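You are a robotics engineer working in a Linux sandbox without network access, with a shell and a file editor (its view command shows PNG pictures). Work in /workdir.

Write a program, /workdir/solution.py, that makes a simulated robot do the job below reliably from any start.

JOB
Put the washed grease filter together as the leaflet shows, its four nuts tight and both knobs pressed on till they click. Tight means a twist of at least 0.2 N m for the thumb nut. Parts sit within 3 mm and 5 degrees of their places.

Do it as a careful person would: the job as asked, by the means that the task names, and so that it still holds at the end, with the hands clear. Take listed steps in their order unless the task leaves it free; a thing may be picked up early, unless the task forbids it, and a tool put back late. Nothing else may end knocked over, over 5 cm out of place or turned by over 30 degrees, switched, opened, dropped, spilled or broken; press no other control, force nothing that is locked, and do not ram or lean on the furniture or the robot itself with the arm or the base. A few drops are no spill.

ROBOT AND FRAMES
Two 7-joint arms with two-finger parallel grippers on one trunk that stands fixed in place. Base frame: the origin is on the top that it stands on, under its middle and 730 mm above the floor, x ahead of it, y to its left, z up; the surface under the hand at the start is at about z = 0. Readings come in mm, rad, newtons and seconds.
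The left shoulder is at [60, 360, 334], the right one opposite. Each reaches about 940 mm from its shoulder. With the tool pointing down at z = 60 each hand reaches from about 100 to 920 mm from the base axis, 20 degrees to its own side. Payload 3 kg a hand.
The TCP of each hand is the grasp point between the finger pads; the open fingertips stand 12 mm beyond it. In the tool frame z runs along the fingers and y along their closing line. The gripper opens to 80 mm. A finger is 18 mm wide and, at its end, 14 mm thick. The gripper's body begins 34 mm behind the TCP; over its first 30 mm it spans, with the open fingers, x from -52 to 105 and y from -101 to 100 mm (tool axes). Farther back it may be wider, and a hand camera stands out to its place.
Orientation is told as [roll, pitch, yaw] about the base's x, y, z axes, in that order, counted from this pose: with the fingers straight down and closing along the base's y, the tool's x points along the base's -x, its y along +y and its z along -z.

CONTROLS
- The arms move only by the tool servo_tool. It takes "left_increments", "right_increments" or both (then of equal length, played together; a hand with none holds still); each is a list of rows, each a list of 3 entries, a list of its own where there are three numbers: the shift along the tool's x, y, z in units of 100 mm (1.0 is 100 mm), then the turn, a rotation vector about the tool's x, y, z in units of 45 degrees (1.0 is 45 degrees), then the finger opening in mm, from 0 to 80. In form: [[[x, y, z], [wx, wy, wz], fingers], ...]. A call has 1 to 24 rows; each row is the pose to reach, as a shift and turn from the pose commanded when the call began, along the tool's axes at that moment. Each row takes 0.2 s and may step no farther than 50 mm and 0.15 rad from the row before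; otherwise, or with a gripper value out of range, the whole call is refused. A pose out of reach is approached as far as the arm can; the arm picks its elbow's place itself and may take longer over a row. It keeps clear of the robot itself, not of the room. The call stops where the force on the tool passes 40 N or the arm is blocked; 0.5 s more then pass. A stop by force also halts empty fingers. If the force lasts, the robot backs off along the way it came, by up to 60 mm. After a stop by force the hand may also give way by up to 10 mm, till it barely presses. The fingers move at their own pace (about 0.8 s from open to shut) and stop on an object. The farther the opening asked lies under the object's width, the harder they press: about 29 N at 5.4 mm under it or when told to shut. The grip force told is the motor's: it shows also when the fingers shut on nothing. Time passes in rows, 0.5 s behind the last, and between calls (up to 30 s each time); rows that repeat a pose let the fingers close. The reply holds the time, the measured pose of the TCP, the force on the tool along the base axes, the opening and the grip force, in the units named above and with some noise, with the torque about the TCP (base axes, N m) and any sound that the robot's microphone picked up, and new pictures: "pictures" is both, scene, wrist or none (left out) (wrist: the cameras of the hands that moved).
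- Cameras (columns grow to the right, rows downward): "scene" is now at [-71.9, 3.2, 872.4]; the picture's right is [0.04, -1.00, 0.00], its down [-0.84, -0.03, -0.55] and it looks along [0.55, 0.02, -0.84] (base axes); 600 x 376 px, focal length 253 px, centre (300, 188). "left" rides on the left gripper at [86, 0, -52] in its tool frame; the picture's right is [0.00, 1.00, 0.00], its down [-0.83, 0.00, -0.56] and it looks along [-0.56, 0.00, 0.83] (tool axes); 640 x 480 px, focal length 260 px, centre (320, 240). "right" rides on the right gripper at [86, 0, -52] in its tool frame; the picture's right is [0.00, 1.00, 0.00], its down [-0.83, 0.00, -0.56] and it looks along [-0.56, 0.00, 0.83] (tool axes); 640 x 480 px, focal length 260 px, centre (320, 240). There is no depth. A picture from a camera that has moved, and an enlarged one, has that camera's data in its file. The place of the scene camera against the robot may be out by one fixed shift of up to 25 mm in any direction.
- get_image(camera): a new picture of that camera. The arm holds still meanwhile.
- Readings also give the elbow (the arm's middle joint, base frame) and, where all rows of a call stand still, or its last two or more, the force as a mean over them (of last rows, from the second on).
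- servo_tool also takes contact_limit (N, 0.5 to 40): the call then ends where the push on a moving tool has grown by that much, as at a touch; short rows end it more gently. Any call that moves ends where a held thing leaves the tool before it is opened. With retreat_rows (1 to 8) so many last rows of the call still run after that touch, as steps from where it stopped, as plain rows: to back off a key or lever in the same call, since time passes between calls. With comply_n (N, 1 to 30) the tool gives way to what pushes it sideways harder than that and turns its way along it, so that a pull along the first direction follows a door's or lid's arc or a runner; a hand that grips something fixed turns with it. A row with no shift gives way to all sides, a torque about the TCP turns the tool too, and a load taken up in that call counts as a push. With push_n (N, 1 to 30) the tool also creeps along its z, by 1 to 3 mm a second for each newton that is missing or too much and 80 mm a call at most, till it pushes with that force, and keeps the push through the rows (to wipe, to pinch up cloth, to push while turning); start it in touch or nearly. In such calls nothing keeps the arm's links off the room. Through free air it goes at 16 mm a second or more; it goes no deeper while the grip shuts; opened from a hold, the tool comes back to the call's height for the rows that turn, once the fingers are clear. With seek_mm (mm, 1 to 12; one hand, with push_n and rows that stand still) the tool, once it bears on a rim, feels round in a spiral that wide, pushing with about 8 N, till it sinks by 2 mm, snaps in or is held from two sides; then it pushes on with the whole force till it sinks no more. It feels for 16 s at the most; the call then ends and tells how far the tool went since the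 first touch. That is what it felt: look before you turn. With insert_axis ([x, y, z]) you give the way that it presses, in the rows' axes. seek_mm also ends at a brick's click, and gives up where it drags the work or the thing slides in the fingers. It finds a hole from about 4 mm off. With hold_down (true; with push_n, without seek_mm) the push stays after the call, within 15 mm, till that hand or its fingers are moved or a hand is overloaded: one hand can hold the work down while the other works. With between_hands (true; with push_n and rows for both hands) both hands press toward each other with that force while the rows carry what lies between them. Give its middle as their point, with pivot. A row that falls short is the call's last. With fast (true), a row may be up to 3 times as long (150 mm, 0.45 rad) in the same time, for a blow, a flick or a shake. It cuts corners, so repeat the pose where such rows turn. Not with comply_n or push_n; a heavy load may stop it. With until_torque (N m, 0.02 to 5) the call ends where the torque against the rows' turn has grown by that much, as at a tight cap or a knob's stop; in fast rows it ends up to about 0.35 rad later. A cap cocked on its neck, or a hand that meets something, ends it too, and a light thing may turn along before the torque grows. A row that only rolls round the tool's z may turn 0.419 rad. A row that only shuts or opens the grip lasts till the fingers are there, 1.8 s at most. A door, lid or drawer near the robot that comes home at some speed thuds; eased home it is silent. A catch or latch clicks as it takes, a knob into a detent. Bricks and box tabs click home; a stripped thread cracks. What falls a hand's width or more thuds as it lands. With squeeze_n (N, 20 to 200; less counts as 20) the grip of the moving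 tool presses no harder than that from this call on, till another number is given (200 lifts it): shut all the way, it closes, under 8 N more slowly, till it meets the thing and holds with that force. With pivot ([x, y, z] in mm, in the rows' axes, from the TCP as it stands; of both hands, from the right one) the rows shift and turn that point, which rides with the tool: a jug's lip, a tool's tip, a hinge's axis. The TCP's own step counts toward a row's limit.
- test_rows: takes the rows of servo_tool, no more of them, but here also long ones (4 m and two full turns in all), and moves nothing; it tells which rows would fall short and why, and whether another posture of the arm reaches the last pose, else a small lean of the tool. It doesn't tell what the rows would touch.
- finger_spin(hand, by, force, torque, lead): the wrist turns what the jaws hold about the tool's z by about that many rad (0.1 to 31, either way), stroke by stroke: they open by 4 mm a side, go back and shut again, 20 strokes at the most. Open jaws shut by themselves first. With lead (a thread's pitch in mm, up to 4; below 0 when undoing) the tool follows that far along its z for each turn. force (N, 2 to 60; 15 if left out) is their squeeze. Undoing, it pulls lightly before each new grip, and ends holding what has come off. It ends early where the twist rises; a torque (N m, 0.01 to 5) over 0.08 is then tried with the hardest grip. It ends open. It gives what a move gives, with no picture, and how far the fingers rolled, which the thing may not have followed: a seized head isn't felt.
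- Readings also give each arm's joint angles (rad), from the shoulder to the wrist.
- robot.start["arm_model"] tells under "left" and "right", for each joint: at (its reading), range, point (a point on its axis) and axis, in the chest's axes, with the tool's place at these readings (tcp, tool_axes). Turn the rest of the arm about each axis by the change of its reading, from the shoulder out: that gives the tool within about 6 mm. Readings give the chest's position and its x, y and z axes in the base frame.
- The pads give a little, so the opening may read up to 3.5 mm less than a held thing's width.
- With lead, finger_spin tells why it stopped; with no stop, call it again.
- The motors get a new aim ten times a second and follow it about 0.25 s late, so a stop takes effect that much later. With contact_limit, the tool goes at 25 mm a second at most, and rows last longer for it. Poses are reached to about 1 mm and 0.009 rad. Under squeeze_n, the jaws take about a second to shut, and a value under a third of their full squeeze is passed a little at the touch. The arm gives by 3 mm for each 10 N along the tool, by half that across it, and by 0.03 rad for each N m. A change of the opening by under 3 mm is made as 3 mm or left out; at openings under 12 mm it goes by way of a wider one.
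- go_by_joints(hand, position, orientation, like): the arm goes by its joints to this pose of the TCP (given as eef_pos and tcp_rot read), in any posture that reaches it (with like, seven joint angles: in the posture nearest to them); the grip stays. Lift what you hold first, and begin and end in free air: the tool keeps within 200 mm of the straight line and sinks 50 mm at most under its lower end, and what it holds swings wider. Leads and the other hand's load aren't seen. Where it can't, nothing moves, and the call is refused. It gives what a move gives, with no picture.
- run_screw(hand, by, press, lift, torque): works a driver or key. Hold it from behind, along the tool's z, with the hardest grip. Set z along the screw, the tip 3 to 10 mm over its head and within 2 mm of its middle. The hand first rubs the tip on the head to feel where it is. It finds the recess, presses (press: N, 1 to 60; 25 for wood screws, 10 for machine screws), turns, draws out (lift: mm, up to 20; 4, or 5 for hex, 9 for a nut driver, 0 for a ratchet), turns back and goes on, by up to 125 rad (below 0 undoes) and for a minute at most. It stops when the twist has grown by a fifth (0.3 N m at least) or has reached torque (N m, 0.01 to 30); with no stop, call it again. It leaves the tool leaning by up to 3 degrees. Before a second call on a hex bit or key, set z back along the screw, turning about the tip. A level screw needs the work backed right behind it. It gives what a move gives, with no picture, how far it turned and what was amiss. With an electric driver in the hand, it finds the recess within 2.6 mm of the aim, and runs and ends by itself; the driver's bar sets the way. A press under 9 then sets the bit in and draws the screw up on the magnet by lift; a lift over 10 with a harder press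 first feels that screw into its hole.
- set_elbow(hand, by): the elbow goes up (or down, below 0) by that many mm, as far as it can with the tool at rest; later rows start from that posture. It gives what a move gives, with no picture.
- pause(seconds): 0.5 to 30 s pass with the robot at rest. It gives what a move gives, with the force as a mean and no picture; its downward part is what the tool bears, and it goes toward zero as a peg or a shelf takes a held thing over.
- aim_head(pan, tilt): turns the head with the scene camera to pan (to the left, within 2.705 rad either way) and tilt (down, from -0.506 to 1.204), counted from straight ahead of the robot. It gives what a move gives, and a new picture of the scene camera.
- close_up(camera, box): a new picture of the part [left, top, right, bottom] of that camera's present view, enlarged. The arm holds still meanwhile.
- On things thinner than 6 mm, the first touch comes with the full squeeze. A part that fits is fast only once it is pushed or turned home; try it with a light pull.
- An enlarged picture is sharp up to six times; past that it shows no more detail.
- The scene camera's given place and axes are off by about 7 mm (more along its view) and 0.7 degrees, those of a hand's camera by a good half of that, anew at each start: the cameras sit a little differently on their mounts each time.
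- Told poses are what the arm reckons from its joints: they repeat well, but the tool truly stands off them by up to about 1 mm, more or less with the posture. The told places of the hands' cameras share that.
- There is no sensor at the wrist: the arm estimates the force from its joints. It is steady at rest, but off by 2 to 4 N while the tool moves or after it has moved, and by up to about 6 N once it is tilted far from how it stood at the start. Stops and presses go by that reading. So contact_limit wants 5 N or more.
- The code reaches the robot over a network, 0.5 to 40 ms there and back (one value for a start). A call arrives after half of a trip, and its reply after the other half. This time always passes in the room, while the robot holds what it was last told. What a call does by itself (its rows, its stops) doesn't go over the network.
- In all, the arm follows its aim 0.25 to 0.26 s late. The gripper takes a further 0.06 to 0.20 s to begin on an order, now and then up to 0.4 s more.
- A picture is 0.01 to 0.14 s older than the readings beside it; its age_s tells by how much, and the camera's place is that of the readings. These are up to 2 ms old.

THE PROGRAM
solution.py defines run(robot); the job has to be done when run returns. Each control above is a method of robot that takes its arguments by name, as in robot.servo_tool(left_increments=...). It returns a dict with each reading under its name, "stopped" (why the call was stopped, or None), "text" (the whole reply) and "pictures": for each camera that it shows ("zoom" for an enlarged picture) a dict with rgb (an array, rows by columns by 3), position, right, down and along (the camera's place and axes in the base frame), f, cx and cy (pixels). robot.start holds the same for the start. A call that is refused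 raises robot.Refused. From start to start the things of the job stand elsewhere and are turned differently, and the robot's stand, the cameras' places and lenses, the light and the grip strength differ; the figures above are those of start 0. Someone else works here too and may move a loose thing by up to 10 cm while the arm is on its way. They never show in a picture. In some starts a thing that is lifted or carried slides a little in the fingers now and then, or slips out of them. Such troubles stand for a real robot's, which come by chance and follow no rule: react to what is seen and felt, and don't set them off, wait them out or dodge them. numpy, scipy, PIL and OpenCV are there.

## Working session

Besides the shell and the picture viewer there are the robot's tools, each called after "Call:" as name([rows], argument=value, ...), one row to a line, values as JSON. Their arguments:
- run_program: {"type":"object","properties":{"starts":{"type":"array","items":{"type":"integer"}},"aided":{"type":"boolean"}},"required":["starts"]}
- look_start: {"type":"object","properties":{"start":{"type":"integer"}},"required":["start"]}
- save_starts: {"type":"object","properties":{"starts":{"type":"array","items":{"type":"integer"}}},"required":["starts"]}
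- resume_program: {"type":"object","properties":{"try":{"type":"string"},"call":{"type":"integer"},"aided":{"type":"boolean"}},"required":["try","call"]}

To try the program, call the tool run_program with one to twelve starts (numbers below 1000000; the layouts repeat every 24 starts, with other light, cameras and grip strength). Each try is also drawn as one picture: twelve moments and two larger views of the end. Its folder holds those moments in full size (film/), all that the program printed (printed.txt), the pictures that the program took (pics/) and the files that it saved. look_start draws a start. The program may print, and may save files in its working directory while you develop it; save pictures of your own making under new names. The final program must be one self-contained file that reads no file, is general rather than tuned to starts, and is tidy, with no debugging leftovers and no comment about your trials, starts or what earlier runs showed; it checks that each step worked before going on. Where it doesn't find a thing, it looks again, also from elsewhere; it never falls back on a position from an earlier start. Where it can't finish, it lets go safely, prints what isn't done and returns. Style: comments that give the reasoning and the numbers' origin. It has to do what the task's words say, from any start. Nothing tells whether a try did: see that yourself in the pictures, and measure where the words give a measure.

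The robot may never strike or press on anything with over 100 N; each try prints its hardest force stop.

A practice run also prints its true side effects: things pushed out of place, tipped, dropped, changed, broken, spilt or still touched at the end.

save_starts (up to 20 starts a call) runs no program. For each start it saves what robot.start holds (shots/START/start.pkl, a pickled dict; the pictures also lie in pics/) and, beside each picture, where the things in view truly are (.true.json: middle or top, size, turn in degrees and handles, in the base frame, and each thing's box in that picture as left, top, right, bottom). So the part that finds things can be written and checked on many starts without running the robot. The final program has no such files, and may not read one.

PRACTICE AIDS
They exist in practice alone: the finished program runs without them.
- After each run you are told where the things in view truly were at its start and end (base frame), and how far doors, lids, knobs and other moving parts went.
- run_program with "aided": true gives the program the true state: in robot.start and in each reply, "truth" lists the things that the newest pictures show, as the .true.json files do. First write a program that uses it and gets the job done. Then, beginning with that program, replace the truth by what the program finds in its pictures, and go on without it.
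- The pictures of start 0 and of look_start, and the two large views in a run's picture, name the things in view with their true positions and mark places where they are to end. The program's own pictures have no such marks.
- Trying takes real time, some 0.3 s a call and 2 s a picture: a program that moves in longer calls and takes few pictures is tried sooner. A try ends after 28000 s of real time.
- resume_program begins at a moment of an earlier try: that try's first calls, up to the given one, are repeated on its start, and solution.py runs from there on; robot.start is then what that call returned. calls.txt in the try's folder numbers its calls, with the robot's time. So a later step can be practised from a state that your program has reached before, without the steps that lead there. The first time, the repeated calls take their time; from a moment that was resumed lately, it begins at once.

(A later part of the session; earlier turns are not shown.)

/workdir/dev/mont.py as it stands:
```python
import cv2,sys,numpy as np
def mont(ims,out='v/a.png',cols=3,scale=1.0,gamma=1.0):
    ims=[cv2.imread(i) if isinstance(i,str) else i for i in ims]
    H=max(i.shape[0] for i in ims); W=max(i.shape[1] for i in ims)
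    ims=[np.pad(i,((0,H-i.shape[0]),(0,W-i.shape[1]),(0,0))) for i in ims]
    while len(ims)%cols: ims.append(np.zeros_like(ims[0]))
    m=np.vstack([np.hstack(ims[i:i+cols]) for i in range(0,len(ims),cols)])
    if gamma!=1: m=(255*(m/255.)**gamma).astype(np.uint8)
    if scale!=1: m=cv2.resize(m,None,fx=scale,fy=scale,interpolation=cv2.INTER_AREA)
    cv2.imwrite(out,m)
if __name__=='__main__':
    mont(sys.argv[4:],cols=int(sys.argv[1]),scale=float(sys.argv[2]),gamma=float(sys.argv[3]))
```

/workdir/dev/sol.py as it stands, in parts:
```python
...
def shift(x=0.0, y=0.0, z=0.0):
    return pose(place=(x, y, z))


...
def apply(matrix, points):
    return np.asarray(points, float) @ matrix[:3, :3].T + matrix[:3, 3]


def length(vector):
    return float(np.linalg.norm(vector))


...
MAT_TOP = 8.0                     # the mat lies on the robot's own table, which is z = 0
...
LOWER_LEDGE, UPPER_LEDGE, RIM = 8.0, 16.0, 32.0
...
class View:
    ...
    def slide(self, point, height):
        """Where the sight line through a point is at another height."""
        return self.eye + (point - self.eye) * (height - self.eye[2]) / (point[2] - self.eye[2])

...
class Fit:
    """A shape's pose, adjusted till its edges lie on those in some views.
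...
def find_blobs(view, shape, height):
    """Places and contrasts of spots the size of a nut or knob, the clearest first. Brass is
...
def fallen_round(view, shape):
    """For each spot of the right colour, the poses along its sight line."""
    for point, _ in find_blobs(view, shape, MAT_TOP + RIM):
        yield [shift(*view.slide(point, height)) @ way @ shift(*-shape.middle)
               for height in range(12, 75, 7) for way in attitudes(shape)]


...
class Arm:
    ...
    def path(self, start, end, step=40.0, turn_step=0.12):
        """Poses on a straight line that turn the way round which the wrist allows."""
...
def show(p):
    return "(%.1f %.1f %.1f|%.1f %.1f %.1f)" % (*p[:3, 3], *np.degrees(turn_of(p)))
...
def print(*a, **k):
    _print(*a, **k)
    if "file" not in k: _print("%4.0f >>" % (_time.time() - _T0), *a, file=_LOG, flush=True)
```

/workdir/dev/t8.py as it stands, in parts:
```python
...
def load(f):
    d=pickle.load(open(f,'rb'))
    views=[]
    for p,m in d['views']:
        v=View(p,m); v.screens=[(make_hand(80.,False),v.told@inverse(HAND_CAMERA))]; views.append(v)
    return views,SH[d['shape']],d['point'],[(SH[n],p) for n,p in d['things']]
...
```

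```bash
cd /workdir; cat src/40_find.py
```

```text
# ------------------------------------------------------------- finding things from overhead

class Plan:
    """A view redrawn as seen from straight above, true to scale at one height."""
    CELL = 1.25                    # mm; about what an overhead picture resolves

    def __init__(self, view, height):
        self.view, self.height = view, height
        # As far as the arms reach ahead, and as wide as the picture is sharp.
        self.origin = np.array([130.0, view.eye[1] - 550])
        self.size = (round(720 / self.CELL), round(1100 / self.CELL))
        cells = np.stack(np.meshgrid(*map(np.arange, self.size), indexing="ij"), axis=-1)
        points = self.point(cells)
        self.rgb = sample(cv2.GaussianBlur(view.rgb, (0, 0), 0.7), view.project(points)[0])
        self.inside = view.frames(points)

    def point(self, cell):
        ground = self.origin + np.asarray(cell) * self.CELL
        return np.concatenate([ground, np.full_like(ground[..., :1], self.height)], axis=-1)

    def edge_field(self):
        """Two layers from which cos(2a) * first + sin(2a) * second is near 1 on any clear
        edge that faces direction a, whatever its contrast, and near -1 on one across it."""
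        image = cv2.GaussianBlur(np.sqrt(self.rgb + 6), (0, 0), 0.6)
        dx, dy = np.gradient(image, axis=(0, 1))
        xx, yy, xy = (cv2.GaussianBlur((a * b).sum(axis=2), (0, 0), 0.7)
                      for a, b in ((dx, dx), (dy, dy), (dx, dy)))
        floor = 12 * np.median((xx + yy)[self.inside]) + 0.004
        return np.dstack([xx - yy, 2 * xy]) * (self.inside / (xx + yy + floor))[..., None]


def peaks(image, span, least):
    """Rows and columns of the local maxima over a least value."""
    highest = cv2.dilate(image, np.ones((span, span), np.uint8))
    return np.argwhere((image >= highest) & (image > least))


def find_oblongs(view, size, top, end_heights):
    """Poses of the rectangles of this size (length, width) whose long edges lie at height top
    and whose ends lie at one of end_heights, the clearest first."""
    plan = Plan(view, top)
    fields = {height: Plan(view, height).edge_field().astype(np.float32)
              for height in {top, *end_heights}}
    long, wide = (round(side / plan.CELL / 2) for side in size)
    canvas = int(np.hypot(*plan.size))
    found = []
    for yaw in np.arange(0, np.pi, 2.4 * plan.CELL / size[0] * 2):     # ends move by 2 cells
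        cos, sin = np.cos(yaw), np.sin(yaw)
        # Canvas (column, row) to plan (column, row); the canvas's rows count along the length.
        warp = np.array([[cos, sin, 0], [-sin, cos, 0]])
        warp[:, 2] = np.array(plan.size[::-1]) / 2 - warp[:, :2] @ (canvas / 2, canvas / 2)
        facing = {height: cv2.warpAffine(field @ np.float32([np.cos(2 * yaw), np.sin(2 * yaw)]),
                                         warp, (canvas, canvas),
                                         flags=cv2.INTER_LINEAR | cv2.WARP_INVERSE_MAP)
                  for height, field in fields.items()}
        sides = cv2.dilate(cv2.blur(-facing[top], (1, 2 * long)), np.ones((1, 3), np.uint8))
        sides = np.minimum(np.roll(sides, wide, axis=1), np.roll(sides, -wide, axis=1))
        score = np.zeros_like(sides)
        for height in end_heights:
            ends = cv2.dilate(cv2.blur(facing[height], (2 * wide, 1)), np.ones((3, 1), np.uint8))
            ends = np.minimum(np.roll(ends, long, axis=0), np.roll(ends, -long, axis=0))
            score = np.maximum(score, np.maximum(sides, 0) * (np.maximum(ends, 0) + 0.15))
        score = np.sqrt(score / 1.15)
        rows, columns = peaks(score, 9, 0.18).T
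        cells = np.c_[columns, rows, np.ones(len(rows))] @ warp[::-1].T
        found.append(np.c_[score[rows, columns], plan.point(cells), np.full(len(rows), yaw)])
    found, spots = np.vstack(found), []
    while len(found) and len(spots) < 200:
        best = found[found[:, 0].argmax()]
        spots.append(shift(*best[1:4]) @ turn(best[4] * Z))
        found = found[(np.linalg.norm(found[:, 1:4] - best[1:4], axis=1) > 10)
                      | (np.abs(wrap(2 * (found[:, 4] - best[4]))) > 0.4)]
    return spots


def find_blobs(view, shape, height):
    """Places and contrasts of spots the size of a nut or knob, the clearest first. Brass is
    yellower than the blue mat and the grey table. The black knobs return less blue than
    either, and are less green than a shadow on the mat."""
    plan = Plan(view, height)
    red, green, blue = np.moveaxis(np.log(plan.rgb + 12), 2, 0)
    yellow = (red + green) / 2 - blue
    layer = yellow if shape is NUT else -blue - np.abs(green - red) - 2 * np.maximum(yellow, 0)
    layer = cv2.GaussianBlur(layer, (0, 0), 4 / plan.CELL)
    radius = 21 / plan.CELL
    around = np.array([np.roll(layer, (round(radius * np.cos(a)), round(radius * np.sin(a))),
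                               axis=(0, 1)) for a in np.arange(12) * np.pi / 6])
    # The median lets a part stand out that has the dark floor, or a shadow, on one side.
    contrast = (layer - np.median(around, axis=0)) * plan.inside
    contrast = cv2.GaussianBlur(contrast, (0, 0), 3 / plan.CELL)
    cells = sorted(peaks(contrast, 15, 0.5 if shape is NUT else 0.3), key=lambda cell: -contrast[tuple(cell)])
    return [(plan.point(cell), contrast[tuple(cell)]) for cell in cells]


def ground_at(mat, points, margin=0.0):
    """The height of mat or table under some points, with the mat taken wider by a margin."""
    local = apply(inverse(mat), points)[..., :2]
    return MAT_TOP * (np.abs(local) < MAT.boxes[0, 1, :2] + margin).all(axis=-1)


def at_rest(shape, spot, mat, margin):
    """A baffle's or bar's pose when it is laid down at a level spot. Across the mat's edge it
    tilts: it rests on the plane over the ground that lets its middle come lowest."""
    grid = shape.size * [(x, y, 0) for x in np.linspace(-0.5, 0.5, 35)
                         for y in np.linspace(-0.5, 0.5, 9)]
    ground = ground_at(mat, apply(spot, grid), margin)
    z, *slopes = linprog([1, 0, 0], -np.c_[np.ones(len(grid)), grid[:, :2]], -ground,
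                         bounds=(None, None)).x
    return shift(*spot[:2, 3], z) @ pose(spot[:3, :3]) @ swing(Z, Z - (*slopes, 0))


def attitudes(shape):
    """How a nut or knob can rest: upright, on its head, on its rim, or on rim and foot."""
    return [np.eye(4), turn(np.pi * X)] + [
        turn(yaw * Z) @ turn(tilt * X) @ turn(-yaw * Z) for tilt in (np.pi / 2, shape.lean)
        for yaw in np.arange(8) * np.pi / 4]


def ways_to_lie(shape, place, mat):
    """The poses in which a part can rest on the ground at about this place. Near the mat's
    edge, which is known only to some mm, it may or may not lie on the mat."""
    middle, ways = apply(place, shape.middle), []
    for margin in (-8, 0, 8):
        if shape in ROUND:
            lying = [shift(*middle) @ way @ shift(*-shape.middle) for way in attitudes(shape)]
            lying = [shift(z=ground_at(mat, middle, margin) - apply(way, shape.points)[:, 2].min())
                     @ way for way in lying]
        else:
            lying = [at_rest(shape, shift(*middle) @ turn(heading(place[:3, 0]) * Z), mat, margin)]
        ways += [way for way in lying if not any(np.allclose(way, w, atol=0.01) for w in ways)]
    return ways


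def resting(shape, place):
    """Options for the fit of a part at rest: it may be off along the ground, but hardly in
    height or tilt."""
    tilts = (0.05, 0.05, 0.4) if shape in ROUND else (0.03, 0.005, 0.1)
    return dict(slack=(6, 6, 0.7, *tilts), axes=turn(heading(place[:3, 0]) * Z)[:3, :3])


def along_bar(place, views, others=()):
    """A bar's pose, moved along its length to where pin, holes and ends show best. In a fit
    of the whole bar its long edges would drown them out."""
    return best_fit(BAR_MARKS, [place @ shift(x) for x in np.arange(-12, 12.1, 1.5)], views,
                    (1, 0.7), (0.7, 0.5), slack=(3, 0.3, 0.1, 1e-3, 1e-3, 1e-3), others=others,
                    axes=place[:3, :3]).place


def find_frame(view, bench):
    """The frame's fit, or None. It looks alike either way round, so the way is taken that is
    nearer to how it stood before."""
    fits, before = [], Y if bench.frame is None else bench.frame[:3, 0]
    for spot in find_oblongs(view, (304, 190), MAT_TOP + RIM, [MAT_TOP + RIM])[:6]:
        guess = spot @ shift(z=-RIM) @ turn(np.pi * Z * (spot[:3, 0] @ before < 0))
        fits.append(Fit(FRAME, guess, [view], (5, 4, 3, 2, 1.5, 1, 1),
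                        (10, 10, 4, 0.02, 0.02, 0.1), bench.seated(guess)))
    return max((fit for fit in fits if fit.support > 0.4), key=lambda fit: fit.score, default=None)


def find_mat(views, frame):
    """The mat's fit, or None. The frame stands on it, and as a rule 61 mm before its middle."""
    usual = shift(*frame[:2, 3]) @ turn(wrap(2 * heading(frame[:3, 0]) - np.pi) / 2 * Z) @ shift(61)
    for spread in ([0], range(-100, 101, 20)):
        fit = best_fit(MAT, [usual @ shift(x, y) for x in spread for y in spread], views, (12, 6),
                       (4, 3, 2), slack=(20, 20, 1, 0.003, 0.003, 0.1), others=[(FRAME, frame)])
        if fit.support > 0.4:
            return fit
    return None


def find_leaflet(views, mat):
    """The leaflet's fit, or None. It stands between the robot and the mat and faces away from
    the robot; its foot is sought as a line, then its place along that line."""
    plan = Plan(views[0], LEAFLET_LEAN[2, 3])
    field = plan.edge_field()
    along = np.linspace(-1, 1, 60)[:, None]
    feet = np.stack(np.meshgrid(np.arange(140, mat[0, 3] - 185, 1.5), views[0].eye[1] + np.arange(-240, 241, 60),
                                indexing="ij"), axis=-1).reshape(-1, 1, 2)
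    lines = []
    for yaw in np.arange(-0.5, 0.5, 0.01):
        cells = (feet + 200 * along * (-np.sin(yaw), np.cos(yaw)) - plan.origin) / plan.CELL
        score = (sample(field, cells[..., ::-1]) @ (np.cos(2 * yaw), np.sin(2 * yaw))).mean(axis=1)
        lines += [(score[i], shift(*feet[i, 0]) @ turn(yaw * Z)) for i in np.argsort(-score)[:4]]
    kept = []
    for _, line in sorted(lines, key=lambda entry: -entry[0]):
        if len(kept) < 6 and all(np.abs(apply(inverse(other) @ line, [200 * Y, -200 * Y])[:, 0]).max()
                                 > 6 for other in kept):
            kept.append(line)
    guesses = [line @ shift(y=y) @ LEAFLET_LEAN for line in kept for y in range(-150, 151, 10)]
    fit = best_fit(LEAFLET, guesses, views, (6, 3), (4, 3, 2, 1.5), keep=6,
                   slack=(10, 10, 2, 0.01, 0.01, 0.05))
    return fit if fit.support > 0.2 else None


def greenness(view, points):
    """How much more green than red the picture shows at some points. This tells the mat from
    steel and table even in shadow, where all of them turn blue."""
    red, green, _ = np.log(sample(view.rgb, view.project(points)[0][None])[0] + 12).T
    return green - red


def mat_level(view, mat):
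    """The greenness half way between that of the mat and that of the table before it."""
    strip = np.linspace((0, -450, 0), (0, 450, 0), 90)
    levels = []
    for x, z in ((-165, MAT_TOP), (-190, 0)):
        points = apply(mat, strip + (x, 0, z))
        seen = view.sees(points)
        if not seen.any():
            return np.inf
        levels.append(np.median(greenness(view, points)[seen]))
    return np.mean(levels)


def on_table(mat, point):
    """The table ends just beyond the mat, and 250 mm to each side of it."""
    x, y, _ = apply(inverse(mat), point)
    return x < 200 and abs(y) < 700


class Part:
    """A loose part as it is believed to lie. merit tells how sure that is, from 0 to 1."""

    def __init__(self, shape, place, merit, fallen=False):
        self.shape, self.place, self.merit = shape, place, merit
        self.fallen = fallen       # measured from several sides, since it may lie on anything
        self.misses = 0            # how often taking it has been tried in vain

    @property
    def middle(self):
        return apply(self.place, self.shape.middle)


def find_steel(view, shape, mat, screens):
    """Fits of what may be baffles or bars of one kind, on the mat or across its edge."""
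    height = shape.size[2]
    top = MAT_TOP + height
    face = np.array([(x, y, 0) for x in np.linspace(-0.45, 0.45, 24) for y in (-0.3, 0, 0.3)])
    level, fits = mat_level(view, mat), []
    for spot in find_oblongs(view, shape.size[:2], top, [top, MAT_TOP + SHEET]):
        points = apply(spot, face * shape.size)
        steel = view.sees(points, screens) & (greenness(view, points) < level)
        if (len(fits) == 16 or not on_table(mat, spot[:3, 3])
                or steel.reshape(6, -1).mean(axis=1).min() < 0.55):      # in every sixth of it
            continue
        guesses = []
        for guess in ways_to_lie(shape, spot, mat):
            middle = apply(guess, height * Z)
            guess = shift(*view.slide(spot[:3, 3], middle[2]) - middle) @ guess
            # Those long edges that were found may be the lower ones.
            guesses += [guess @ shift(y=y) for y in (0, -5, 5)]
        fits.append(best_fit(shape, guesses, [view], (3, 2), (1.5, 1, 1), keep=2, others=screens,
                             **resting(shape, spot)))
    for fit in fits:
        fit.merit = steel_merit(fit)
    return [fit for fit in fits if fit.merit > 0.3]


def steel_merit(fit):
    """Only the ends tell a short baffle from a long one, or a bar from the mat's edge."""
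    along = apply(inverse(fit.place), fit.points)[:, 0]
    ends = [fit.borne[side * along > fit.shape.size[0] / 2 - 0.5] for side in (-1, 1)]
    return np.sqrt(fit.support * min(end.sum() / (len(end) + 1) for end in ends))


def find_round(view, shape, mat, screens):
    """Fits of what may be nuts or knobs. From afar their edges tell little, so the colour's
    contrast counts toward their merit."""
    fits = []
    for point, contrast in find_blobs(view, shape, MAT_TOP + shape.size[2] * 0.7):
        if (len(fits) == 10 or not on_table(mat, point)
                or not view.sees(point + np.array([20 * Y, -20 * Y]), screens).any()
                or not view.sees(point[None], screens)[0]
                or any(other.distance(apply(inverse(place), [point])) < 7
                       for other, place in screens)):
            continue
        spot = shift(*view.slide(point, ground_at(mat, point) + 12) - shape.middle)
        ways = ways_to_lie(shape, spot, mat)
        # Its shadow draws the spot off by up to 12 mm.
        guesses = ways + [shift(x, y) @ way for way in ways if abs(way[2, 2]) > 0.9
                          for x in (-8, 0, 8) for y in (-8, 0, 8)]
        fit = best_fit(shape, guesses, [view], (4, 2.5), (2, 1.5, 1), others=screens,
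                       **resting(shape, spot))
        fit.merit = min(contrast, 1.0) * fit.support
        fits.append(fit)
    return [fit for fit in fits if fit.merit > 0.15]


def overlap(first, second):
    """Whether two fits claim the same piece of ground."""
    def covers(fit, other):
        spine = np.linspace(-0.4, 0.4, 25)[:, None] * other.shape.size * X + other.shape.middle
        local = apply(inverse(fit.place) @ other.place, spine) - fit.shape.middle
        return (np.abs(local) < np.maximum(fit.shape.size / 2, (0, 0, 14)) + 2).all(axis=1).any()
    return covers(first, second) or covers(second, first)


def find_parts(view, mat, screens):
    """Fits of all loose parts in a view. Where two overlap, the better one stands."""
    parts = []
    for finder, shapes in ((find_steel, (SHORT, LONG, BAR)), (find_round, (NUT,)),
                           (find_round, (KNOB,))):
        known = screens + [(part.shape, part.place) for part in parts if part.merit > 0.45]
        fits = [fit for shape in shapes for fit in finder(view, shape, mat, known)]
        for fit in sorted(fits, key=lambda fit: -fit.merit):
            if not any(overlap(fit, part) for part in parts):
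                parts.append(Part(fit.shape, fit.place, fit.merit))
    return parts


def fallen_steel(view, shape):
    """For each outline of the right size, at any height, the poses that would show it so."""
    for top in MAT_TOP + shape.size[2] + np.array([0, 14, 28, 42]):
        for spot in find_oblongs(view, shape.size[:2], top, [top])[:25]:
            yield [shift(*view.slide(spot[:3, 3], top + rise)) @ pose(spot[:3, :3])
                   @ turn(pitch / shape.size[0] * Y) @ turn(roll * X) @ shift(z=-shape.size[2])
                   for pitch in (0, -18, 18, -36, 36) for rise in (0, -5, 5)
                   for roll in (0, -0.3, 0.3)]


def fallen_round(view, shape):
    """For each spot of the right colour, the poses along its sight line."""
    for point, _ in find_blobs(view, shape, MAT_TOP + RIM):
        yield [shift(*view.slide(point, height)) @ way @ shift(*-shape.middle)
               for height in range(12, 75, 7) for way in attitudes(shape)]


def find_fallen(views, shape, near, things):
    """The fit of a part that lies round a point on whatever it fell on, or None. Its height
    and tilt are unknown, so it takes views from several sides. Known things don't count."""
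    def known(place):
        return any(other is shape and length(apply(at, shape.middle) - apply(place, shape.middle)) < 9
                   and (shape in ROUND or abs(at[:3, 0] @ place[:3, 0]) > 0.99) for other, at in things)

    starts = []
    for view in views:
        for guesses in (fallen_round if shape in ROUND else fallen_steel)(view, shape):
            if length(guesses[0][:2, 3] - near[:2]) < 200 and not any(map(known, guesses)):
                starts.append((Fit(shape, guesses[0], [view], (2, 1.5)).support, guesses))
    fits = [best_fit(shape, guesses, views, (3, 2), (2, 1.5, 1, 0.7), keep=4, others=things)
            for _, guesses in sorted(starts, key=lambda start: -start[0])[:10 if shape in ROUND else 24]]
    log("fallen", [(round(f.support, 2), round(f.score), show(f.place)) for f in sorted(fits, key=lambda f: -f.score)[:3]])

    def believable(fit):
        """Dark gaps in the frame look like parts that are mostly hidden, or sunk into it."""
        return (fit.score > 40 and (fit.support > 0.35 if shape in ROUND else steel_merit(fit) > 0.45)
                and not known(fit.place)
                and all(separation(shape, fit.place, other, place) > -4 for other, place in things
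                        if other is FRAME))

    return max(filter(believable, fits), key=lambda fit: fit.score, default=None)


def find_mount(view, opening):
    """The hand camera's true pose in its told one, from where its fingers show; or None.
    It is off by some 2.3 mm across its view, 3.6 mm along it and 0.25 degrees."""
    tool = view.told @ inverse(HAND_CAMERA)
    guesses = [shift(*view.told[:3, :3] @ (right, down, along)) @ tool for right in range(-6, 7, 3)
               for down in range(-6, 7, 4) for along in (-6, 0, 6)]
    fit = best_fit(make_finger_edges(opening), guesses, [view], (3, 2, 1.5), (1, 0.7, 0.5, 0.3),
                   slack=(4, 4, 4, 0.01, 0.01, 0.01))
    return inverse(view.told) @ tool @ inverse(fit.place) @ view.told if fit.support > 0.6 else None
```

```bash
cd /workdir; ls runs | tail -15; for s in 3 6 7 9 10 11; do echo "== $s"; grep -a -E "confirm (knob|thumb|clamp)" runs/029_start$s/log.txt | cut -c1-120; done
```

```text
025_start0
025_start1
025_start2
025_start4
025_start5
025_start8
026_start8
027_start8
028_start1
029_start10
029_start11
029_start3
029_start6
029_start7
029_start9
== 3
 598 confirm clamp bar 0.55 (2.2 -0.1 1.7|0.9 -0.2 -0.0) frame 0.6
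 670 confirm clamp bar 0.5 (-2.0 -0.1 1.9|-0.4 -0.2 -0.1) frame 0.48
 862 confirm thumb nut 0.67 (0.6 -0.8 0.3|1.0 0.1 0.0) frame 0.71
1085 confirm thumb nut 0.56 (0.2 -1.4 1.3|0.1 -0.3 0.0) frame 0.72
1287 confirm thumb nut 0.67 (1.4 0.6 0.5|0.8 -0.3 -0.0) frame 0.8
1783 confirm thumb nut 0.59 (1.8 -0.2 1.8|0.6 -0.1 -0.0) frame 0.74
1849 confirm knob 0.59 (0.5 -1.1 0.8|-0.5 -0.5 -0.0) frame 0.75
1916 confirm knob 0.61 (-0.4 0.3 0.8|0.7 -0.3 -0.0) frame 0.71
== 6
 582 confirm clamp bar 0.52 (-1.6 -0.5 1.0|1.2 -0.3 0.3) frame 0.58
 632 confirm clamp bar 0.61 (-1.4 -0.8 0.4|-0.6 -0.5 0.2) frame 0.68
 820 confirm thumb nut 0.62 (-1.0 -0.7 1.8|0.2 -1.7 0.0) frame 0.62
1072 confirm thumb nut 0.67 (0.9 0.1 0.5|0.3 0.6 -0.0) frame 0.86
1293 confirm thumb nut 0.54 (1.1 -0.0 0.9|-0.6 -0.5 0.0) frame 0.7
1509 confirm thumb nut 0.55 (1.1 -0.2 1.4|0.2 -0.4 -0.0) frame 0.68
1576 confirm knob 0.64 (-0.4 -0.7 0.6|0.3 0.4 0.0) frame 0.76
1652 confirm knob 0.64 (2.7 -0.9 -0.2|-0.1 0.2 0.0) frame 0.73
== 7
 789 confirm clamp bar 0.51 (-0.9 0.7 0.0|-0.7 0.2 -0.1) frame 0.6
 835 confirm clamp bar 0.51 (0.0 1.0 0.2|0.8 -0.2 -0.3) frame 0.62
1088 confirm thumb nut 0.68 (1.0 -0.1 0.4|0.1 -0.0 0.0) frame 0.74
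1281 confirm thumb nut 0.48 (-0.0 -0.5 -0.2|-0.8 0.2 -0.0) frame 0.61
1468 confirm thumb nut 0.56 (1.0 0.6 0.0|0.9 0.7 0.0) frame 0.75
1705 confirm thumb nut 0.5 (-0.7 -0.0 -0.7|-0.4 0.3 0.0) frame 0.64
1773 confirm knob 0.26 (3.3 0.2 1.0|0.1 0.5 -0.0) frame 0.6
== 9
 852 confirm clamp bar 0.5 (0.1 0.7 1.5|0.6 0.2 -0.1) frame 0.63
1030 confirm clamp bar 0.59 (-1.2 -0.6 1.4|-1.0 -0.4 0.4) frame 0.6
1223 confirm thumb nut 0.63 (0.0 -1.7 1.3|1.0 -1.3 -0.0) frame 0.76
1432 confirm thumb nut 0.51 (-0.1 -1.0 1.5|-0.8 -0.4 0.0) frame 0.69
1655 confirm thumb nut 0.64 (1.5 0.6 0.8|1.1 0.1 -0.0) frame 0.83
1915 confirm thumb nut 0.54 (-1.0 -1.1 1.2|-0.5 0.2 0.0) frame 0.7
1985 confirm knob 0.58 (-0.0 1.2 0.8|0.2 -0.0 -0.0) frame 0.6
2047 confirm knob 0.66 (-0.2 0.8 -0.6|0.0 -0.5 0.0) frame 0.6
== 10
 682 confirm clamp bar 0.59 (-0.1 0.9 1.0|0.6 -0.3 -0.4) frame 0.65
 726 confirm clamp bar 0.63 (0.2 -0.2 1.4|-1.0 -0.1 -0.1) frame 0.63
 930 confirm thumb nut 0.61 (-0.7 1.3 1.0|0.6 -0.1 0.0) frame 0.71
1216 confirm thumb nut 0.6 (-0.9 -1.6 2.0|-0.2 -0.6 0.0) frame 0.71
1405 confirm thumb nut 0.58 (0.9 1.0 1.0|-0.3 0.0 0.0) frame 0.8
1736 confirm thumb nut 0.52 (0.1 -1.2 1.6|-0.4 -0.3 -0.0) frame 0.64
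1810 confirm knob 0.65 (3.4 -0.4 -1.4|0.1 0.8 0.0) frame 0.59
1983 confirm knob 0.71 (0.3 0.4 0.3|0.1 0.4 0.0) frame 0.73
== 11
 871 confirm clamp bar 0.57 (-1.1 -0.1 1.1|0.8 -0.3 0.1) frame 0.63
 917 confirm clamp bar 0.55 (-0.2 -0.9 1.3|-1.2 -0.1 -0.1) frame 0.62
1100 confirm thumb nut 0.61 (-0.3 -0.9 0.6|0.2 -1.1 -0.0) frame 0.73
1332 confirm thumb nut 0.62 (-0.5 -0.9 1.1|1.0 -0.1 -0.0) frame 0.64
1566 confirm thumb nut 0.68 (1.5 0.6 1.6|1.5 0.4 -0.0) frame 0.79
1799 confirm thumb nut 0.61 (0.7 -1.2 2.2|-0.1 0.9 0.0) frame 0.78
1847 confirm knob 0.68 (0.9 0.7 0.3|-0.2 0.2 -0.0) frame 0.7
1917 confirm knob 0.7 (0.9 0.2 0.1|-0.0 -0.0 -0.0) frame 0.68
```

```bash
cd /workdir; cat dev/lg.sh dev/r6.py dev/n.py; grep -a -n "confirm knob" runs/029_start7/log.txt | head -2; sh dev/lg.sh 029_start7 "confirm knob" 16 3 1 170
```

```text
# usage: lg.sh run pattern before after
grep -n -m${5:-1} -B$3 -A$4 -E "$2" /workdir/runs/$1/log.txt | sed 's/stopped in row \([0-9]*\) ([a-z]* hand)/stop\1/; s/; the commanded pose.*//; s/ q3 .*//; s/np.float64//g' | cut -d- -f2- | cut -c1-${6:-190}
_run = run
def run(robot):
    global make_seats
    _ms = make_seats
    def make_seats():
        seats = _ms()
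        if robot.start["time_s"] > 5:
            for s in seats[:FILLED]: s.filled = True
        return seats
    _run(robot)
FILLED = 13
254:1773 confirm knob 0.26 (3.3 0.2 1.0|0.1 0.5 -0.0) frame 0.6
1670 stroke 5.8 True 24.6 [0.2, 0.5, -0.6] [ 517.7 -117.6   70.7] None
1684 stroke 6.11 True 24.9 [1.0, 0.0, -1.8] [ 518.1 -118.2   71. ] stop8: the torque grew by the 
1699 stroke 6.33 True 24.5 [2.0, 0.9, -0.9] [ 517.5 -117.9   71.4] stop6: the torque grew by the 
1705 confirm thumb nut 0.5 (-0.7 -0.0 -0.7|-0.4 0.3 0.0) frame 0.64
k147 k148 1715 inspect knob 0.87 (415.6 -380.4 8.0|0.3 -0.1 0.5) was (414.2 -381.2 7.8|-0.2 -0.0 -0.1)
k149 1716 pick right True (0.0 0.0 20.5|0.0 0.0 0.0) 41.0
1718 inspect knob 0.84 (415.4 -380.4 7.9|-0.0 0.0 0.5) was (415.6 -380.5 8.0|-0.0 0.0 0.5)
k150 1724 shut 25.9 32.9 (0.5 0.3 -0.1|-0.2 0.2 0.1)
1735 load 0.72 (-1.6 -0.3 0.2|0.3 0.0 -0.0) in hand (-1.6 -0.4 20.7| gap 25.9
k151 1735 frame 0.51 74 (-1.7 -0.3 0.9|0.1 0.1 -0.2)
k152 1739 load 0.74 (0.1 0.1 -0.2|0.1 -0.0 -0.0) in hand (-1.5 -0.3 20.5| gap 25.9
k153 1742 lowered [0.2, 0.3, 2.6] (0.2 0.5 9.3|0.1 -0.1 0.2)
1760 push 8 {'seek_mm': 3} stop5: it sank and bears again None [-0.7, 4.5, -8.6]
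1760 over True (4.6 0.6 0.8|-0.1 0.0 0.2)
1765 !! None snap
1765 push 30.0 {'comply_n': 3} None snap None
0.0) frame 0.6
k154 k155 1773 >> Trying again: the knob doesn't sit in its place.
1819 fallen [(0.37, 29, '(390.8 126.8 39.2|-73.2 -0.8 0.6)'), (0.57, 27, '(283.1 40.4 22.6|0.8 -75.5 0.7)'), (0.56, 17, '(498.4 -93.0 7.0|0.2 61.2 -0.1)')]
k156 k157 k158 1887 parts k0.6(635 -340)
```

```bash
cd /workdir; for s in 3 6 7 9 10 11; do echo "== $s"; grep -a -E " over (True|False)|seek_mm" runs/029_start$s/log.txt | sed 's/.*push 8 {.seek_mm.: \(.\)}/  seek\1/; s/^k[0-9]* //; s/|.*//' | cut -c1-90 | tr '\n' ';'; echo; done
```

```text
== 3
 592 over True (-1.1 -0.1 0.1;  seek4 stop5: it sank and bears again None [-0.1, -3.1, -11.9]; 664 over True (-5.1 -0.1 9.2;  seek3 stop5: it sank and bears again None [0.0, 0.0, -0.1]; 725 over True (-0.4 -0.3 7.0;  seek3 stop5: it sank and bears again None [0.4, 1.5, -10.7]; 906 over True (-1.2 -0.7 7.0;1118 over True (-0.6 0.0 7.1;1595 over True (0.4 0.0 7.0;1836 over True (-0.6 -0.6 1.3;  seek3 stop5: it sank and bears again None [0.2, 1.0, -7.2];1901 over True (1.6 -1.0 0.7;
== 6
  seek4 stop5: it sank and bears again None [-0.4, -5.2, -26.3]; 575 over True (-4.6 0.2 -1.6;  seek4 stop5: it sank and bears again None [-0.2, -2.2, -25.8]; 625 over True (-2.4 0.0 -0.5; 670 over True (-0.1 -0.2 6.8;  seek3 stop5: it sank and bears again None [-1.3, 0.4, -10.0]; 915 over True (1.0 1.4 6.3;1118 over True (0.1 0.4 7.1;1333 over True (0.7 0.3 5.9;  seek3 stop5: it sank and bears again None [-0.9, 0.8, -7.0];1562 over True (0.7 -1.4 1.3;  seek3 stop5: it sank and bears again None [0.5, 3.4, -8.6];1640 over True (3.3 -0.6 0.8;
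== 7
  seek4 stop5: it sank and bears again None [-1.2, -2.0, -26.0]; 784 over True (-2.0 1.3 0.0;  seek4 stop5: it sank and bears again None [-1.0, -3.9, -26.3]; 830 over True (-2.9 0.6 -1.7; 943 over True (-0.9 0.1 8.1;  seek3 stop5: it sank and bears again None [0.1, 2.3, -10.6];1129 over True (-1.4 -1.3 7.1;1313 over True (-0.4 0.1 7.3;  seek3 stop5: it sank and bears again None [-0.1, 0.0, -0.1];1527 over True (0.1 -0.7 6.7;  seek3 stop5: it sank and bears again None [-0.7, 4.5, -8.6];1760 over True (4.6 0.6 0.8;  seek3 None None [-2.7, -0.1, 0.0];2039 over False (0.4 1.9 17.3;
== 9
  seek4 stop5: it sank and bears again None [-0.5, 2.0, -26.0]; 847 over True (1.2 0.8 -0.5;  seek4 stop5: it sank and bears again None [0.1, -3.1, -26.0];1024 over True (-2.9 -0.4 -0.5;1058 over True (0.0 0.1 7.9;  seek3 stop5: it sank and bears again None [0.0, 0.0, 0.0];1270 over True (-0.6 -0.4 6.5;1476 over True (-0.1 -0.8 7.0;  seek3 stop5: it sank and bears again None [0.2, 1.3, -10.4];1701 over True (-0.9 -1.0 7.2;  seek3 stop5: it sank and bears again None [-1.1, -0.4, 0.2];1971 over True (0.4 1.0 1.1;  seek3 stop5: it sank and bears again None [-0.3, -0.9, -7.3];2033 over True (-0.3 0.9 1.2;
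== 10
  seek4 stop5: it sank and bears again None [-1.1, -1.6, -25.9]; 676 over True (-1.8 1.0 -0.6;  seek4 stop5: it sank and bears again None [-0.1, -1.8, -25.2]; 719 over True (-2.7 0.4 0.7; 771 over True (0.3 0.4 7.4;  seek3 stop5: it sank and bears again None [0.5, 1.0, -9.0];1032 over True (-1.5 0.1 6.8;1249 over True (0.3 -0.4 7.0;  seek3 stop5: it sank and bears again None [0.1, 3.5, -11.1];1549 over True (-3.3 0.7 7.8;  seek3 stop5: it sank and bears again None [-0.7, 1.6, -7.8];1797 over True (2.2 0.6 0.6;  seek3 stop5: it sank and bears again None [-1.3, 0.1, -7.1];1971 over True (1.3 -0.8 1.2;
== 11
  seek4 stop5: it sank and bears again None [-0.4, -2.0, -26.0]; 864 over True (-1.7 0.1 -0.0;  seek4 stop5: it sank and bears again None [-0.2, -2.4, -26.0]; 911 over True (-2.8 0.2 -1.1; 947 over True (-0.1 1.1 7.0;  seek3 stop5: it sank and bears again None [-0.2, 1.5, -10.1];1178 over True (-2.3 -0.3 6.9;1372 over True (0.2 -0.4 7.8;  seek3 stop5: it sank and bears again None [-0.7, 2.0, -10.7];1611 over True (-0.5 -1.4 7.1;1834 over True (1.1 -0.2 0.9;  seek3 stop5: it sank and bears again None [-0.5, -0.3, -6.7];1904 over True (-0.0 0.4 1.1;
```

```bash
cd /workdir; python3 dev/mont.py 2 0.8 1 runs/029_start7/k151.jpg runs/029_start7/k152.jpg runs/029_start7/k153.jpg runs/029_start7/k154.jpg
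```

```text
(no output)
```

View /workdir/v/a.png

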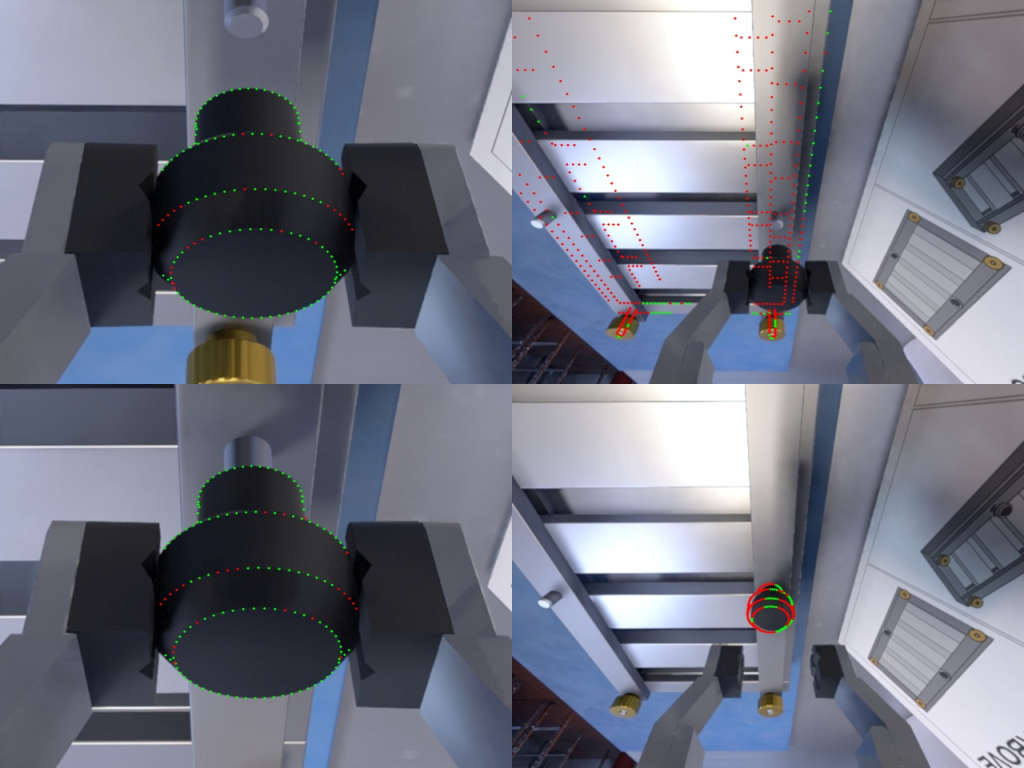

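```bash
cd /workdir; sh dev/lg.sh 029_start3 "near the robot" 10 14 1 200; grep -a -c "Trying again" runs/029_start*/log.txt; grep -a -h "Trying again\|While" runs/029_start*/log.txt | sed 's/^k[0-9 k]* \([0-9]* >>\)/\1/' | cut -c1-170
```

```text
1227 stroke 4.96 True 25.1 [1.3, -2.9, -0.9] [571.3 -12.2  69.1] None
1244 stroke 5.79 True 25.1 [1.0, -2.0, -0.7] [571.  -11.9  68.4] None
1263 stroke 6.62 True 25.1 [0.6, -3.1, -1.5] [571.1 -12.1  68.2] None
1273 stroke 6.68 True 24.6 [-1.4, -3.7, 2.0] [570.9 -12.3  68. ] stop3: the torque grew by the 
1281 stroke 6.75 True 24.8 [0.7, -3.6, -1.0] [571.4 -12.   67.9] stop4: the torque grew by the 
1287 confirm thumb nut 0.67 (1.4 0.6 0.5|0.8 -0.3 -0.0) frame 0.8
k125 k126 1292 inspect thumb nut 0.67 (375.5 279.5 12.4|0.1 -89.1 0.1) was (373.9 281.5 12.3|2.7 -89.9 2.7)
k127 1299 pick left False (2.9 0.0 11.1|-0.0 79.1 0.0) 39.0
1302 inspect thumb nut 0.69 (374.2 279.3 12.7|-0.7 -88.5 -0.8) was (375.5 279.5 12.4|0.1 -89.1 0.1)
k128 1308 shut 24.6 33.4 (-0.5 0.7 0.0|-0.2 -0.0 0.1)
204:1311 >> Trying again: stop3: the arm was blocked (arm near the robot's body)
1329 >> While starting over: stop1: the arm was blocked (arm near the robot's body)
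1344 parts k0.7(669 -532) k0.7(433 -575)
1353 >> Trying again: stop2: the arm was blocked (arm near the robot's body)
1354 >> While starting over: stop1: the arm was blocked (arm near the robot's body)
1366 parts k0.7(669 -532) k0.7(433 -575)
1373 >> Trying again: stop1: the arm was blocked (arm near the robot's body)
1402 parts k0.7(669 -532) k0.7(433 -576) t0.2(741 222)
1412 parts k0.7(669 -532) k0.7(433 -576) t0.4(363 280)
1446 untwisted [0.3, 0.0, -0.3, 2.0, 0.0, 1.1, -0.0] (620.0 359.6 343.9|0.1 -0.1 0.2)
1450 inspect thumb nut 0.67 (375.1 278.1 12.5|-4.2 -89.3 -4.3) was (373.8 280.0 12.2|-1.5 -89.4 -1.5)
k129 1464 pick left False (2.9 0.0 11.1|-0.0 79.4 0.0) 39.0
1467 inspect thumb nut 0.68 (374.5 277.9 13.0|-5.2 -88.5 -5.4) was (375.1 278.1 12.5|-4.2 -89.3 -4.3)
k130 1476 shut 24.6 32.9 (1.2 0.1 -0.7|0.1 -0.1 -0.1)
1482 load 0.91 (1.5 0.0 -1.5|0.1 -2.4 0.3) in hand (-9.0 -0.1 3.0|0 gap 24.6
runs/029_start10/log.txt:1
runs/029_start11/log.txt:3
runs/029_start3/log.txt:3
runs/029_start6/log.txt:0
runs/029_start7/log.txt:13
runs/029_start9/log.txt:3
 425 >> Trying again: stopped in row 2 (left hand): the held thing left the tool; the commanded pose is now the measured one.
483 >> Trying again: no way to take a long baffle.
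697 >> Trying again: the long baffle doesn't sit in its place.
1117 >> Trying again: stopped in row 5 (left hand): the held thing left the tool; the commanded pose is now the measured one.
1311 >> Trying again: stopped in row 3 (left hand): the arm was blocked (arm near the robot's body); the commanded pose is now the measured one.
1329 >> While starting over: stopped in row 1 (left hand): the arm was blocked (arm near the robot's body); the commanded pose is now the measured one.
1353 >> Trying again: stopped in row 2 (left hand): the arm was blocked (arm near the robot's body); the commanded pose is now the measured one.
1354 >> While starting over: stopped in row 1 (left hand): the arm was blocked (arm near the robot's body); the commanded pose is now the measured one.
1373 >> Trying again: stopped in row 1 (left hand): the arm was blocked (arm near the robot's body); the commanded pose is now the measured one.
 185 >> Trying again: the fingers didn't close on the short baffle.
1773 >> Trying again: the knob doesn't sit in its place.
2051 >> Trying again: stopped in row 1 (right hand): the force on the tool passed its limit at 42 N (the readings are from after the stop); the commanded pose is now the 
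2196 >> Trying again: stopped in row 1 (left hand): the force on the tool passed its limit at 40 N (the readings are from after the stop); the commanded pose is now the m
2358 >> Trying again: stopped in row 1 (left hand): the force on the tool passed its limit at 41 N (the readings are from after the stop); the commanded pose is now the m
2500 >> Trying again: stopped in row 1 (left hand): the force on the tool passed its limit at 40 N (the readings are from after the stop); the commanded pose is now the m
2639 >> Trying again: stopped in row 1 (left hand): the force on the tool passed its limit at 47 N (the readings are from after the stop); the commanded pose is now the m
2789 >> Trying again: stopped in row 1 (left hand): the force on the tool passed its limit at 40 N (the readings are from after the stop); the commanded pose is now the m
2966 >> Trying again: stopped in row 1 (left hand): the force on the tool passed its limit at 40 N (the readings are from after the stop); the commanded pose is now the m
3139 >> Trying again: stopped in row 1 (left hand): the force on the tool passed its limit at 40 N (the readings are from after the stop); the commanded pose is now the m
3319 >> Trying again: stopped in row 1 (left hand): the force on the tool passed its limit at 45 N (the readings are from after the stop); the commanded pose is now the m
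3488 >> Trying again: stopped in row 1 (left hand): the force on the tool passed its limit at 40 N (the readings are from after the stop); the commanded pose is now the m
3650 >> Trying again: stopped in row 1 (left hand): the force on the tool passed its limit at 40 N (the readings are from after the stop); the commanded pose is now the m
522 >> Trying again: a long baffle doesn't lie as it was thought to.
 647 >> Trying again: the long baffle has slid too far in the fingers.
 869 >> Trying again: stopped in row 2 (right hand): the held thing left the tool; the commanded pose is now the measured one.
```

```bash
cd /workdir; ls shots | tr '\n' ' '; ls shots/0 shots/0/pics; python3 - <<'E'
import json,glob,numpy as np
rows=[]
for s in range(12):
    seen={}
    for f in glob.glob(f'shots/{s}/**/*.true.json',recursive=True):
        d=json.load(open(f))
        if s==0 and not seen: print(str(d)[:600])
        for t in (d if isinstance(d,list) else d.get('things',[])):
            seen[t['name']]=t
    for n,t in seen.items():
        p=t.get('middle') or t.get('top')
        if p is None: continue
        r=min(np.hypot(p[0]-60,p[1]-360),np.hypot(p[0]-60,p[1]+360))
        rows.append((round(r),s,n,p))
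for r in sorted(rows)[:25]: print(r)
E
```

```text
0 1 10 11 2 24 25 26 27 28 29 3 30 31 32 33 34 35 4 5 6 7 8 9 shots/0:
pics
start.pkl

shots/0/pics:
000_left.json
000_left.png
000_left.true.json
000_right.json
000_right.png
000_right.true.json
000_scene.json
000_scene.png
000_scene.true.json
{'time_s': 0.0, 'things': [{'name': 'filter frame', 'centre': [452.0, 25.0, 37.0], 'size': [304.0, 190.0, 58.0], 'yaw': 90.0, 'tilt': 0, 'foot_top_z': [8.0, 66.0], 'box': [253, 169, 336, 216]}, {'name': 'short baffle', 'centre': [663.0, -289.0, 16.0], 'size': [36.0, 140.0, 16.0], 'yaw': -2.0, 'tilt': 0, 'foot_top_z': [8.0, 24.0], 'box': [353, 149, 386, 159]}, {'name': 'short baffle', 'centre': [580.0, -232.0, 16.0], 'size': [36.0, 140.0, 16.0], 'yaw': -180.0, 'tilt': 0, 'foot_top_z': [8.0, 24.0], 'box': [341, 163, 376, 173]}, {'name': 'short baffle', 'centre': [514.0, -233.0, 16.0], 'size': [3
```

```bash
cd /workdir; python3 - <<'E'
import json,glob,numpy as np
rows=set();tilts={}
for s in range(12):
    for f in glob.glob(f'shots/{s}/**/*.true.json',recursive=True):
        for t in json.load(open(f))['things']:
            p=t['centre']; n=t['name']
            r=min(np.hypot(p[0]-60,p[1]-360),np.hypot(p[0]-60,p[1]+360))
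            if any(k in n for k in('baffle','bar','nut','knob')):
                rows.add((round(r),s,n,tuple(p)))
                tilts.setdefault(n,set()).add((s,tuple(p),t['tilt']))
for r in sorted(rows)[:14]: print(r)
for n,v in tilts.items(): print(n,len(v),sorted((t,s) for s,p,t in v if t>3))
E
```

```text
(208, 8, 'lifting knob', (266.0, -386.0, 12.0))
(276, 11, 'short baffle', (332.0, -315.0, 16.0))
(279, 11, 'long baffle', (333.0, 304.0, 12.0))
(283, 6, 'short baffle', (343.0, -347.0, 16.0))
(289, 2, 'long baffle', (349.0, 373.0, 16.0))
(290, 2, 'lifting knob', (350.0, -354.0, 20.0))
(290, 6, 'thumb nut', (350.0, 377.0, 16.0))
(298, 5, 'short baffle', (357.0, -382.0, 16.0))
(301, 10, 'short baffle', (361.0, -358.0, 16.0))
(303, 1, 'short baffle', (351.0, -277.0, 16.0))
(303, 7, 'long baffle', (339.0, 478.0, 16.0))
(304, 8, 'short baffle', (364.0, -346.0, 16.0))
(308, 9, 'long baffle', (344.0, 479.0, 12.0))
(316, 7, 'short baffle', (364.0, -272.0, 16.0))
short baffle 60 [(7, 11), (12, 7)]
long baffle 48 [(5, 7), (10, 6), (14, 0), (14, 9), (14, 11), (14, 11)]
clamp bar 24 []
lifting knob 24 [(180, 8), (180, 10)]
thumb nut 24 [(51, 8), (90, 3), (90, 8), (90, 10)]
```

```bash
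cd /workdir; cat dev/t8.py; ls runs/029_start7/*.pkl | head -3; ls runs/02[59]*/*.pkl | wc -l
```

```text
from util import *
import sol, sys
SH={s.name:s for s in (FRAME,LEAFLET,SHORT,LONG,BAR,NUT,KNOB)}
def load(f):
    d=pickle.load(open(f,'rb'))
    views=[]
    for p,m in d['views']:
        v=View(p,m); v.screens=[(make_hand(80.,False),v.told@inverse(HAND_CAMERA))]; views.append(v)
    return views,SH[d['shape']],d['point'],[(SH[n],p) for n,p in d['things']]
if __name__=='__main__':
    sol._LOG=sys.stdout
    for f in sys.argv[1:]:
        views,shape,point,things=load(f); t=time.time()
        print(f[-26:],shape.name,point); fit=find_fallen(views,shape,point,things)
        print('   ->',fit and show(fit.place),round(time.time()-t))
runs/029_start7/search016.pkl
runs/029_start7/search155.pkl
25
```

```bash
cd /workdir/dev; cat > /tmp/q.py <<'E'
import sys; sys.path.insert(0,'/workdir/dev')
from t8 import *
views,shape,point,things=load('../runs/029_start7/search155.pkl')
print(point)
for v in views:
    bl=find_blobs(v,shape,MAT_TOP+RIM)
    tgt=v.slide(point,MAT_TOP+RIM)
    print(len(bl),[(round(length(p-tgt)),round(float(c),2)) for p,c in bl if length(p-tgt)<60], [round(float(c),2) for p,c in bl][:12])
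    st=[]
    for g in fallen_round(v,shape):
        if length(g[0][:2,3]-point[:2])<200: st.append((round(Fit(shape,g[0],[v],(2,1.5)).support,2),round(length(v.slide(apply(g[0],shape.middle),40)-tgt))))
    print(sorted(st,reverse=True))
f=Fit(shape,shift(*point-shape.middle),views,(3,2,1.5,1,.7),others=things); print(f.support,f.score,show(f.place))
E
python3 /tmp/q.py
```

```text
[368.81  25.99  65.18]
21 [(55, 0.8), (48, 0.7), (10, 0.64), (50, 0.55)] [1.04, 0.98, 0.93, 0.92, 0.84, 0.8, 0.71, 0.7, 0.68, 0.64, 0.64, 0.64]
[(0.3, 10), (0.23, 48), (0.22, 134), (0.2, 134), (0.2, 78), (0.19, 121), (0.19, 63), (0.18, 143), (0.18, 55), (0.17, 180), (0.16, 130), (0.14, 168), (0.14, 140), (0.13, 135), (0.12, 102), (0.11, 112), (0.11, 82), (0.1, 107), (0.07, 50)]
13 [(12, 0.9)] [0.9, 0.61, 0.54, 0.49, 0.49, 0.47, 0.46, 0.46, 0.46, 0.4, 0.39, 0.38]
[(0.2, 12), (0.16, 185), (0.13, 181), (0.12, 126), (0.07, 130), (0.07, 86), (0.07, 68), (0.05, 130), (0.04, 62), (0.03, 141), (0.02, 104), (0.02, 80), (0.01, 149)]
24 [(46, 0.64), (8, 0.6), (42, 0.38)] [1.03, 0.97, 0.97, 0.96, 0.92, 0.84, 0.82, 0.8, 0.77, 0.65, 0.64, 0.63]
[(0.27, 67), (0.26, 181), (0.22, 130), (0.21, 119), (0.21, 46), (0.2, 103), (0.2, 87), (0.18, 168), (0.18, 8), (0.17, 169), (0.16, 131), (0.15, 140), (0.14, 113), (0.14, 112), (0.13, 138), (0.13, 124), (0.12, 108), (0.11, 148), (0.11, 145), (0.1, 79), (0.09, 119), (0.06, 68), (0.04, 42)]
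0.7703860902637022 233.78188686105997 (368.1 24.5 48.1|0.3 0.8 0.0)
```

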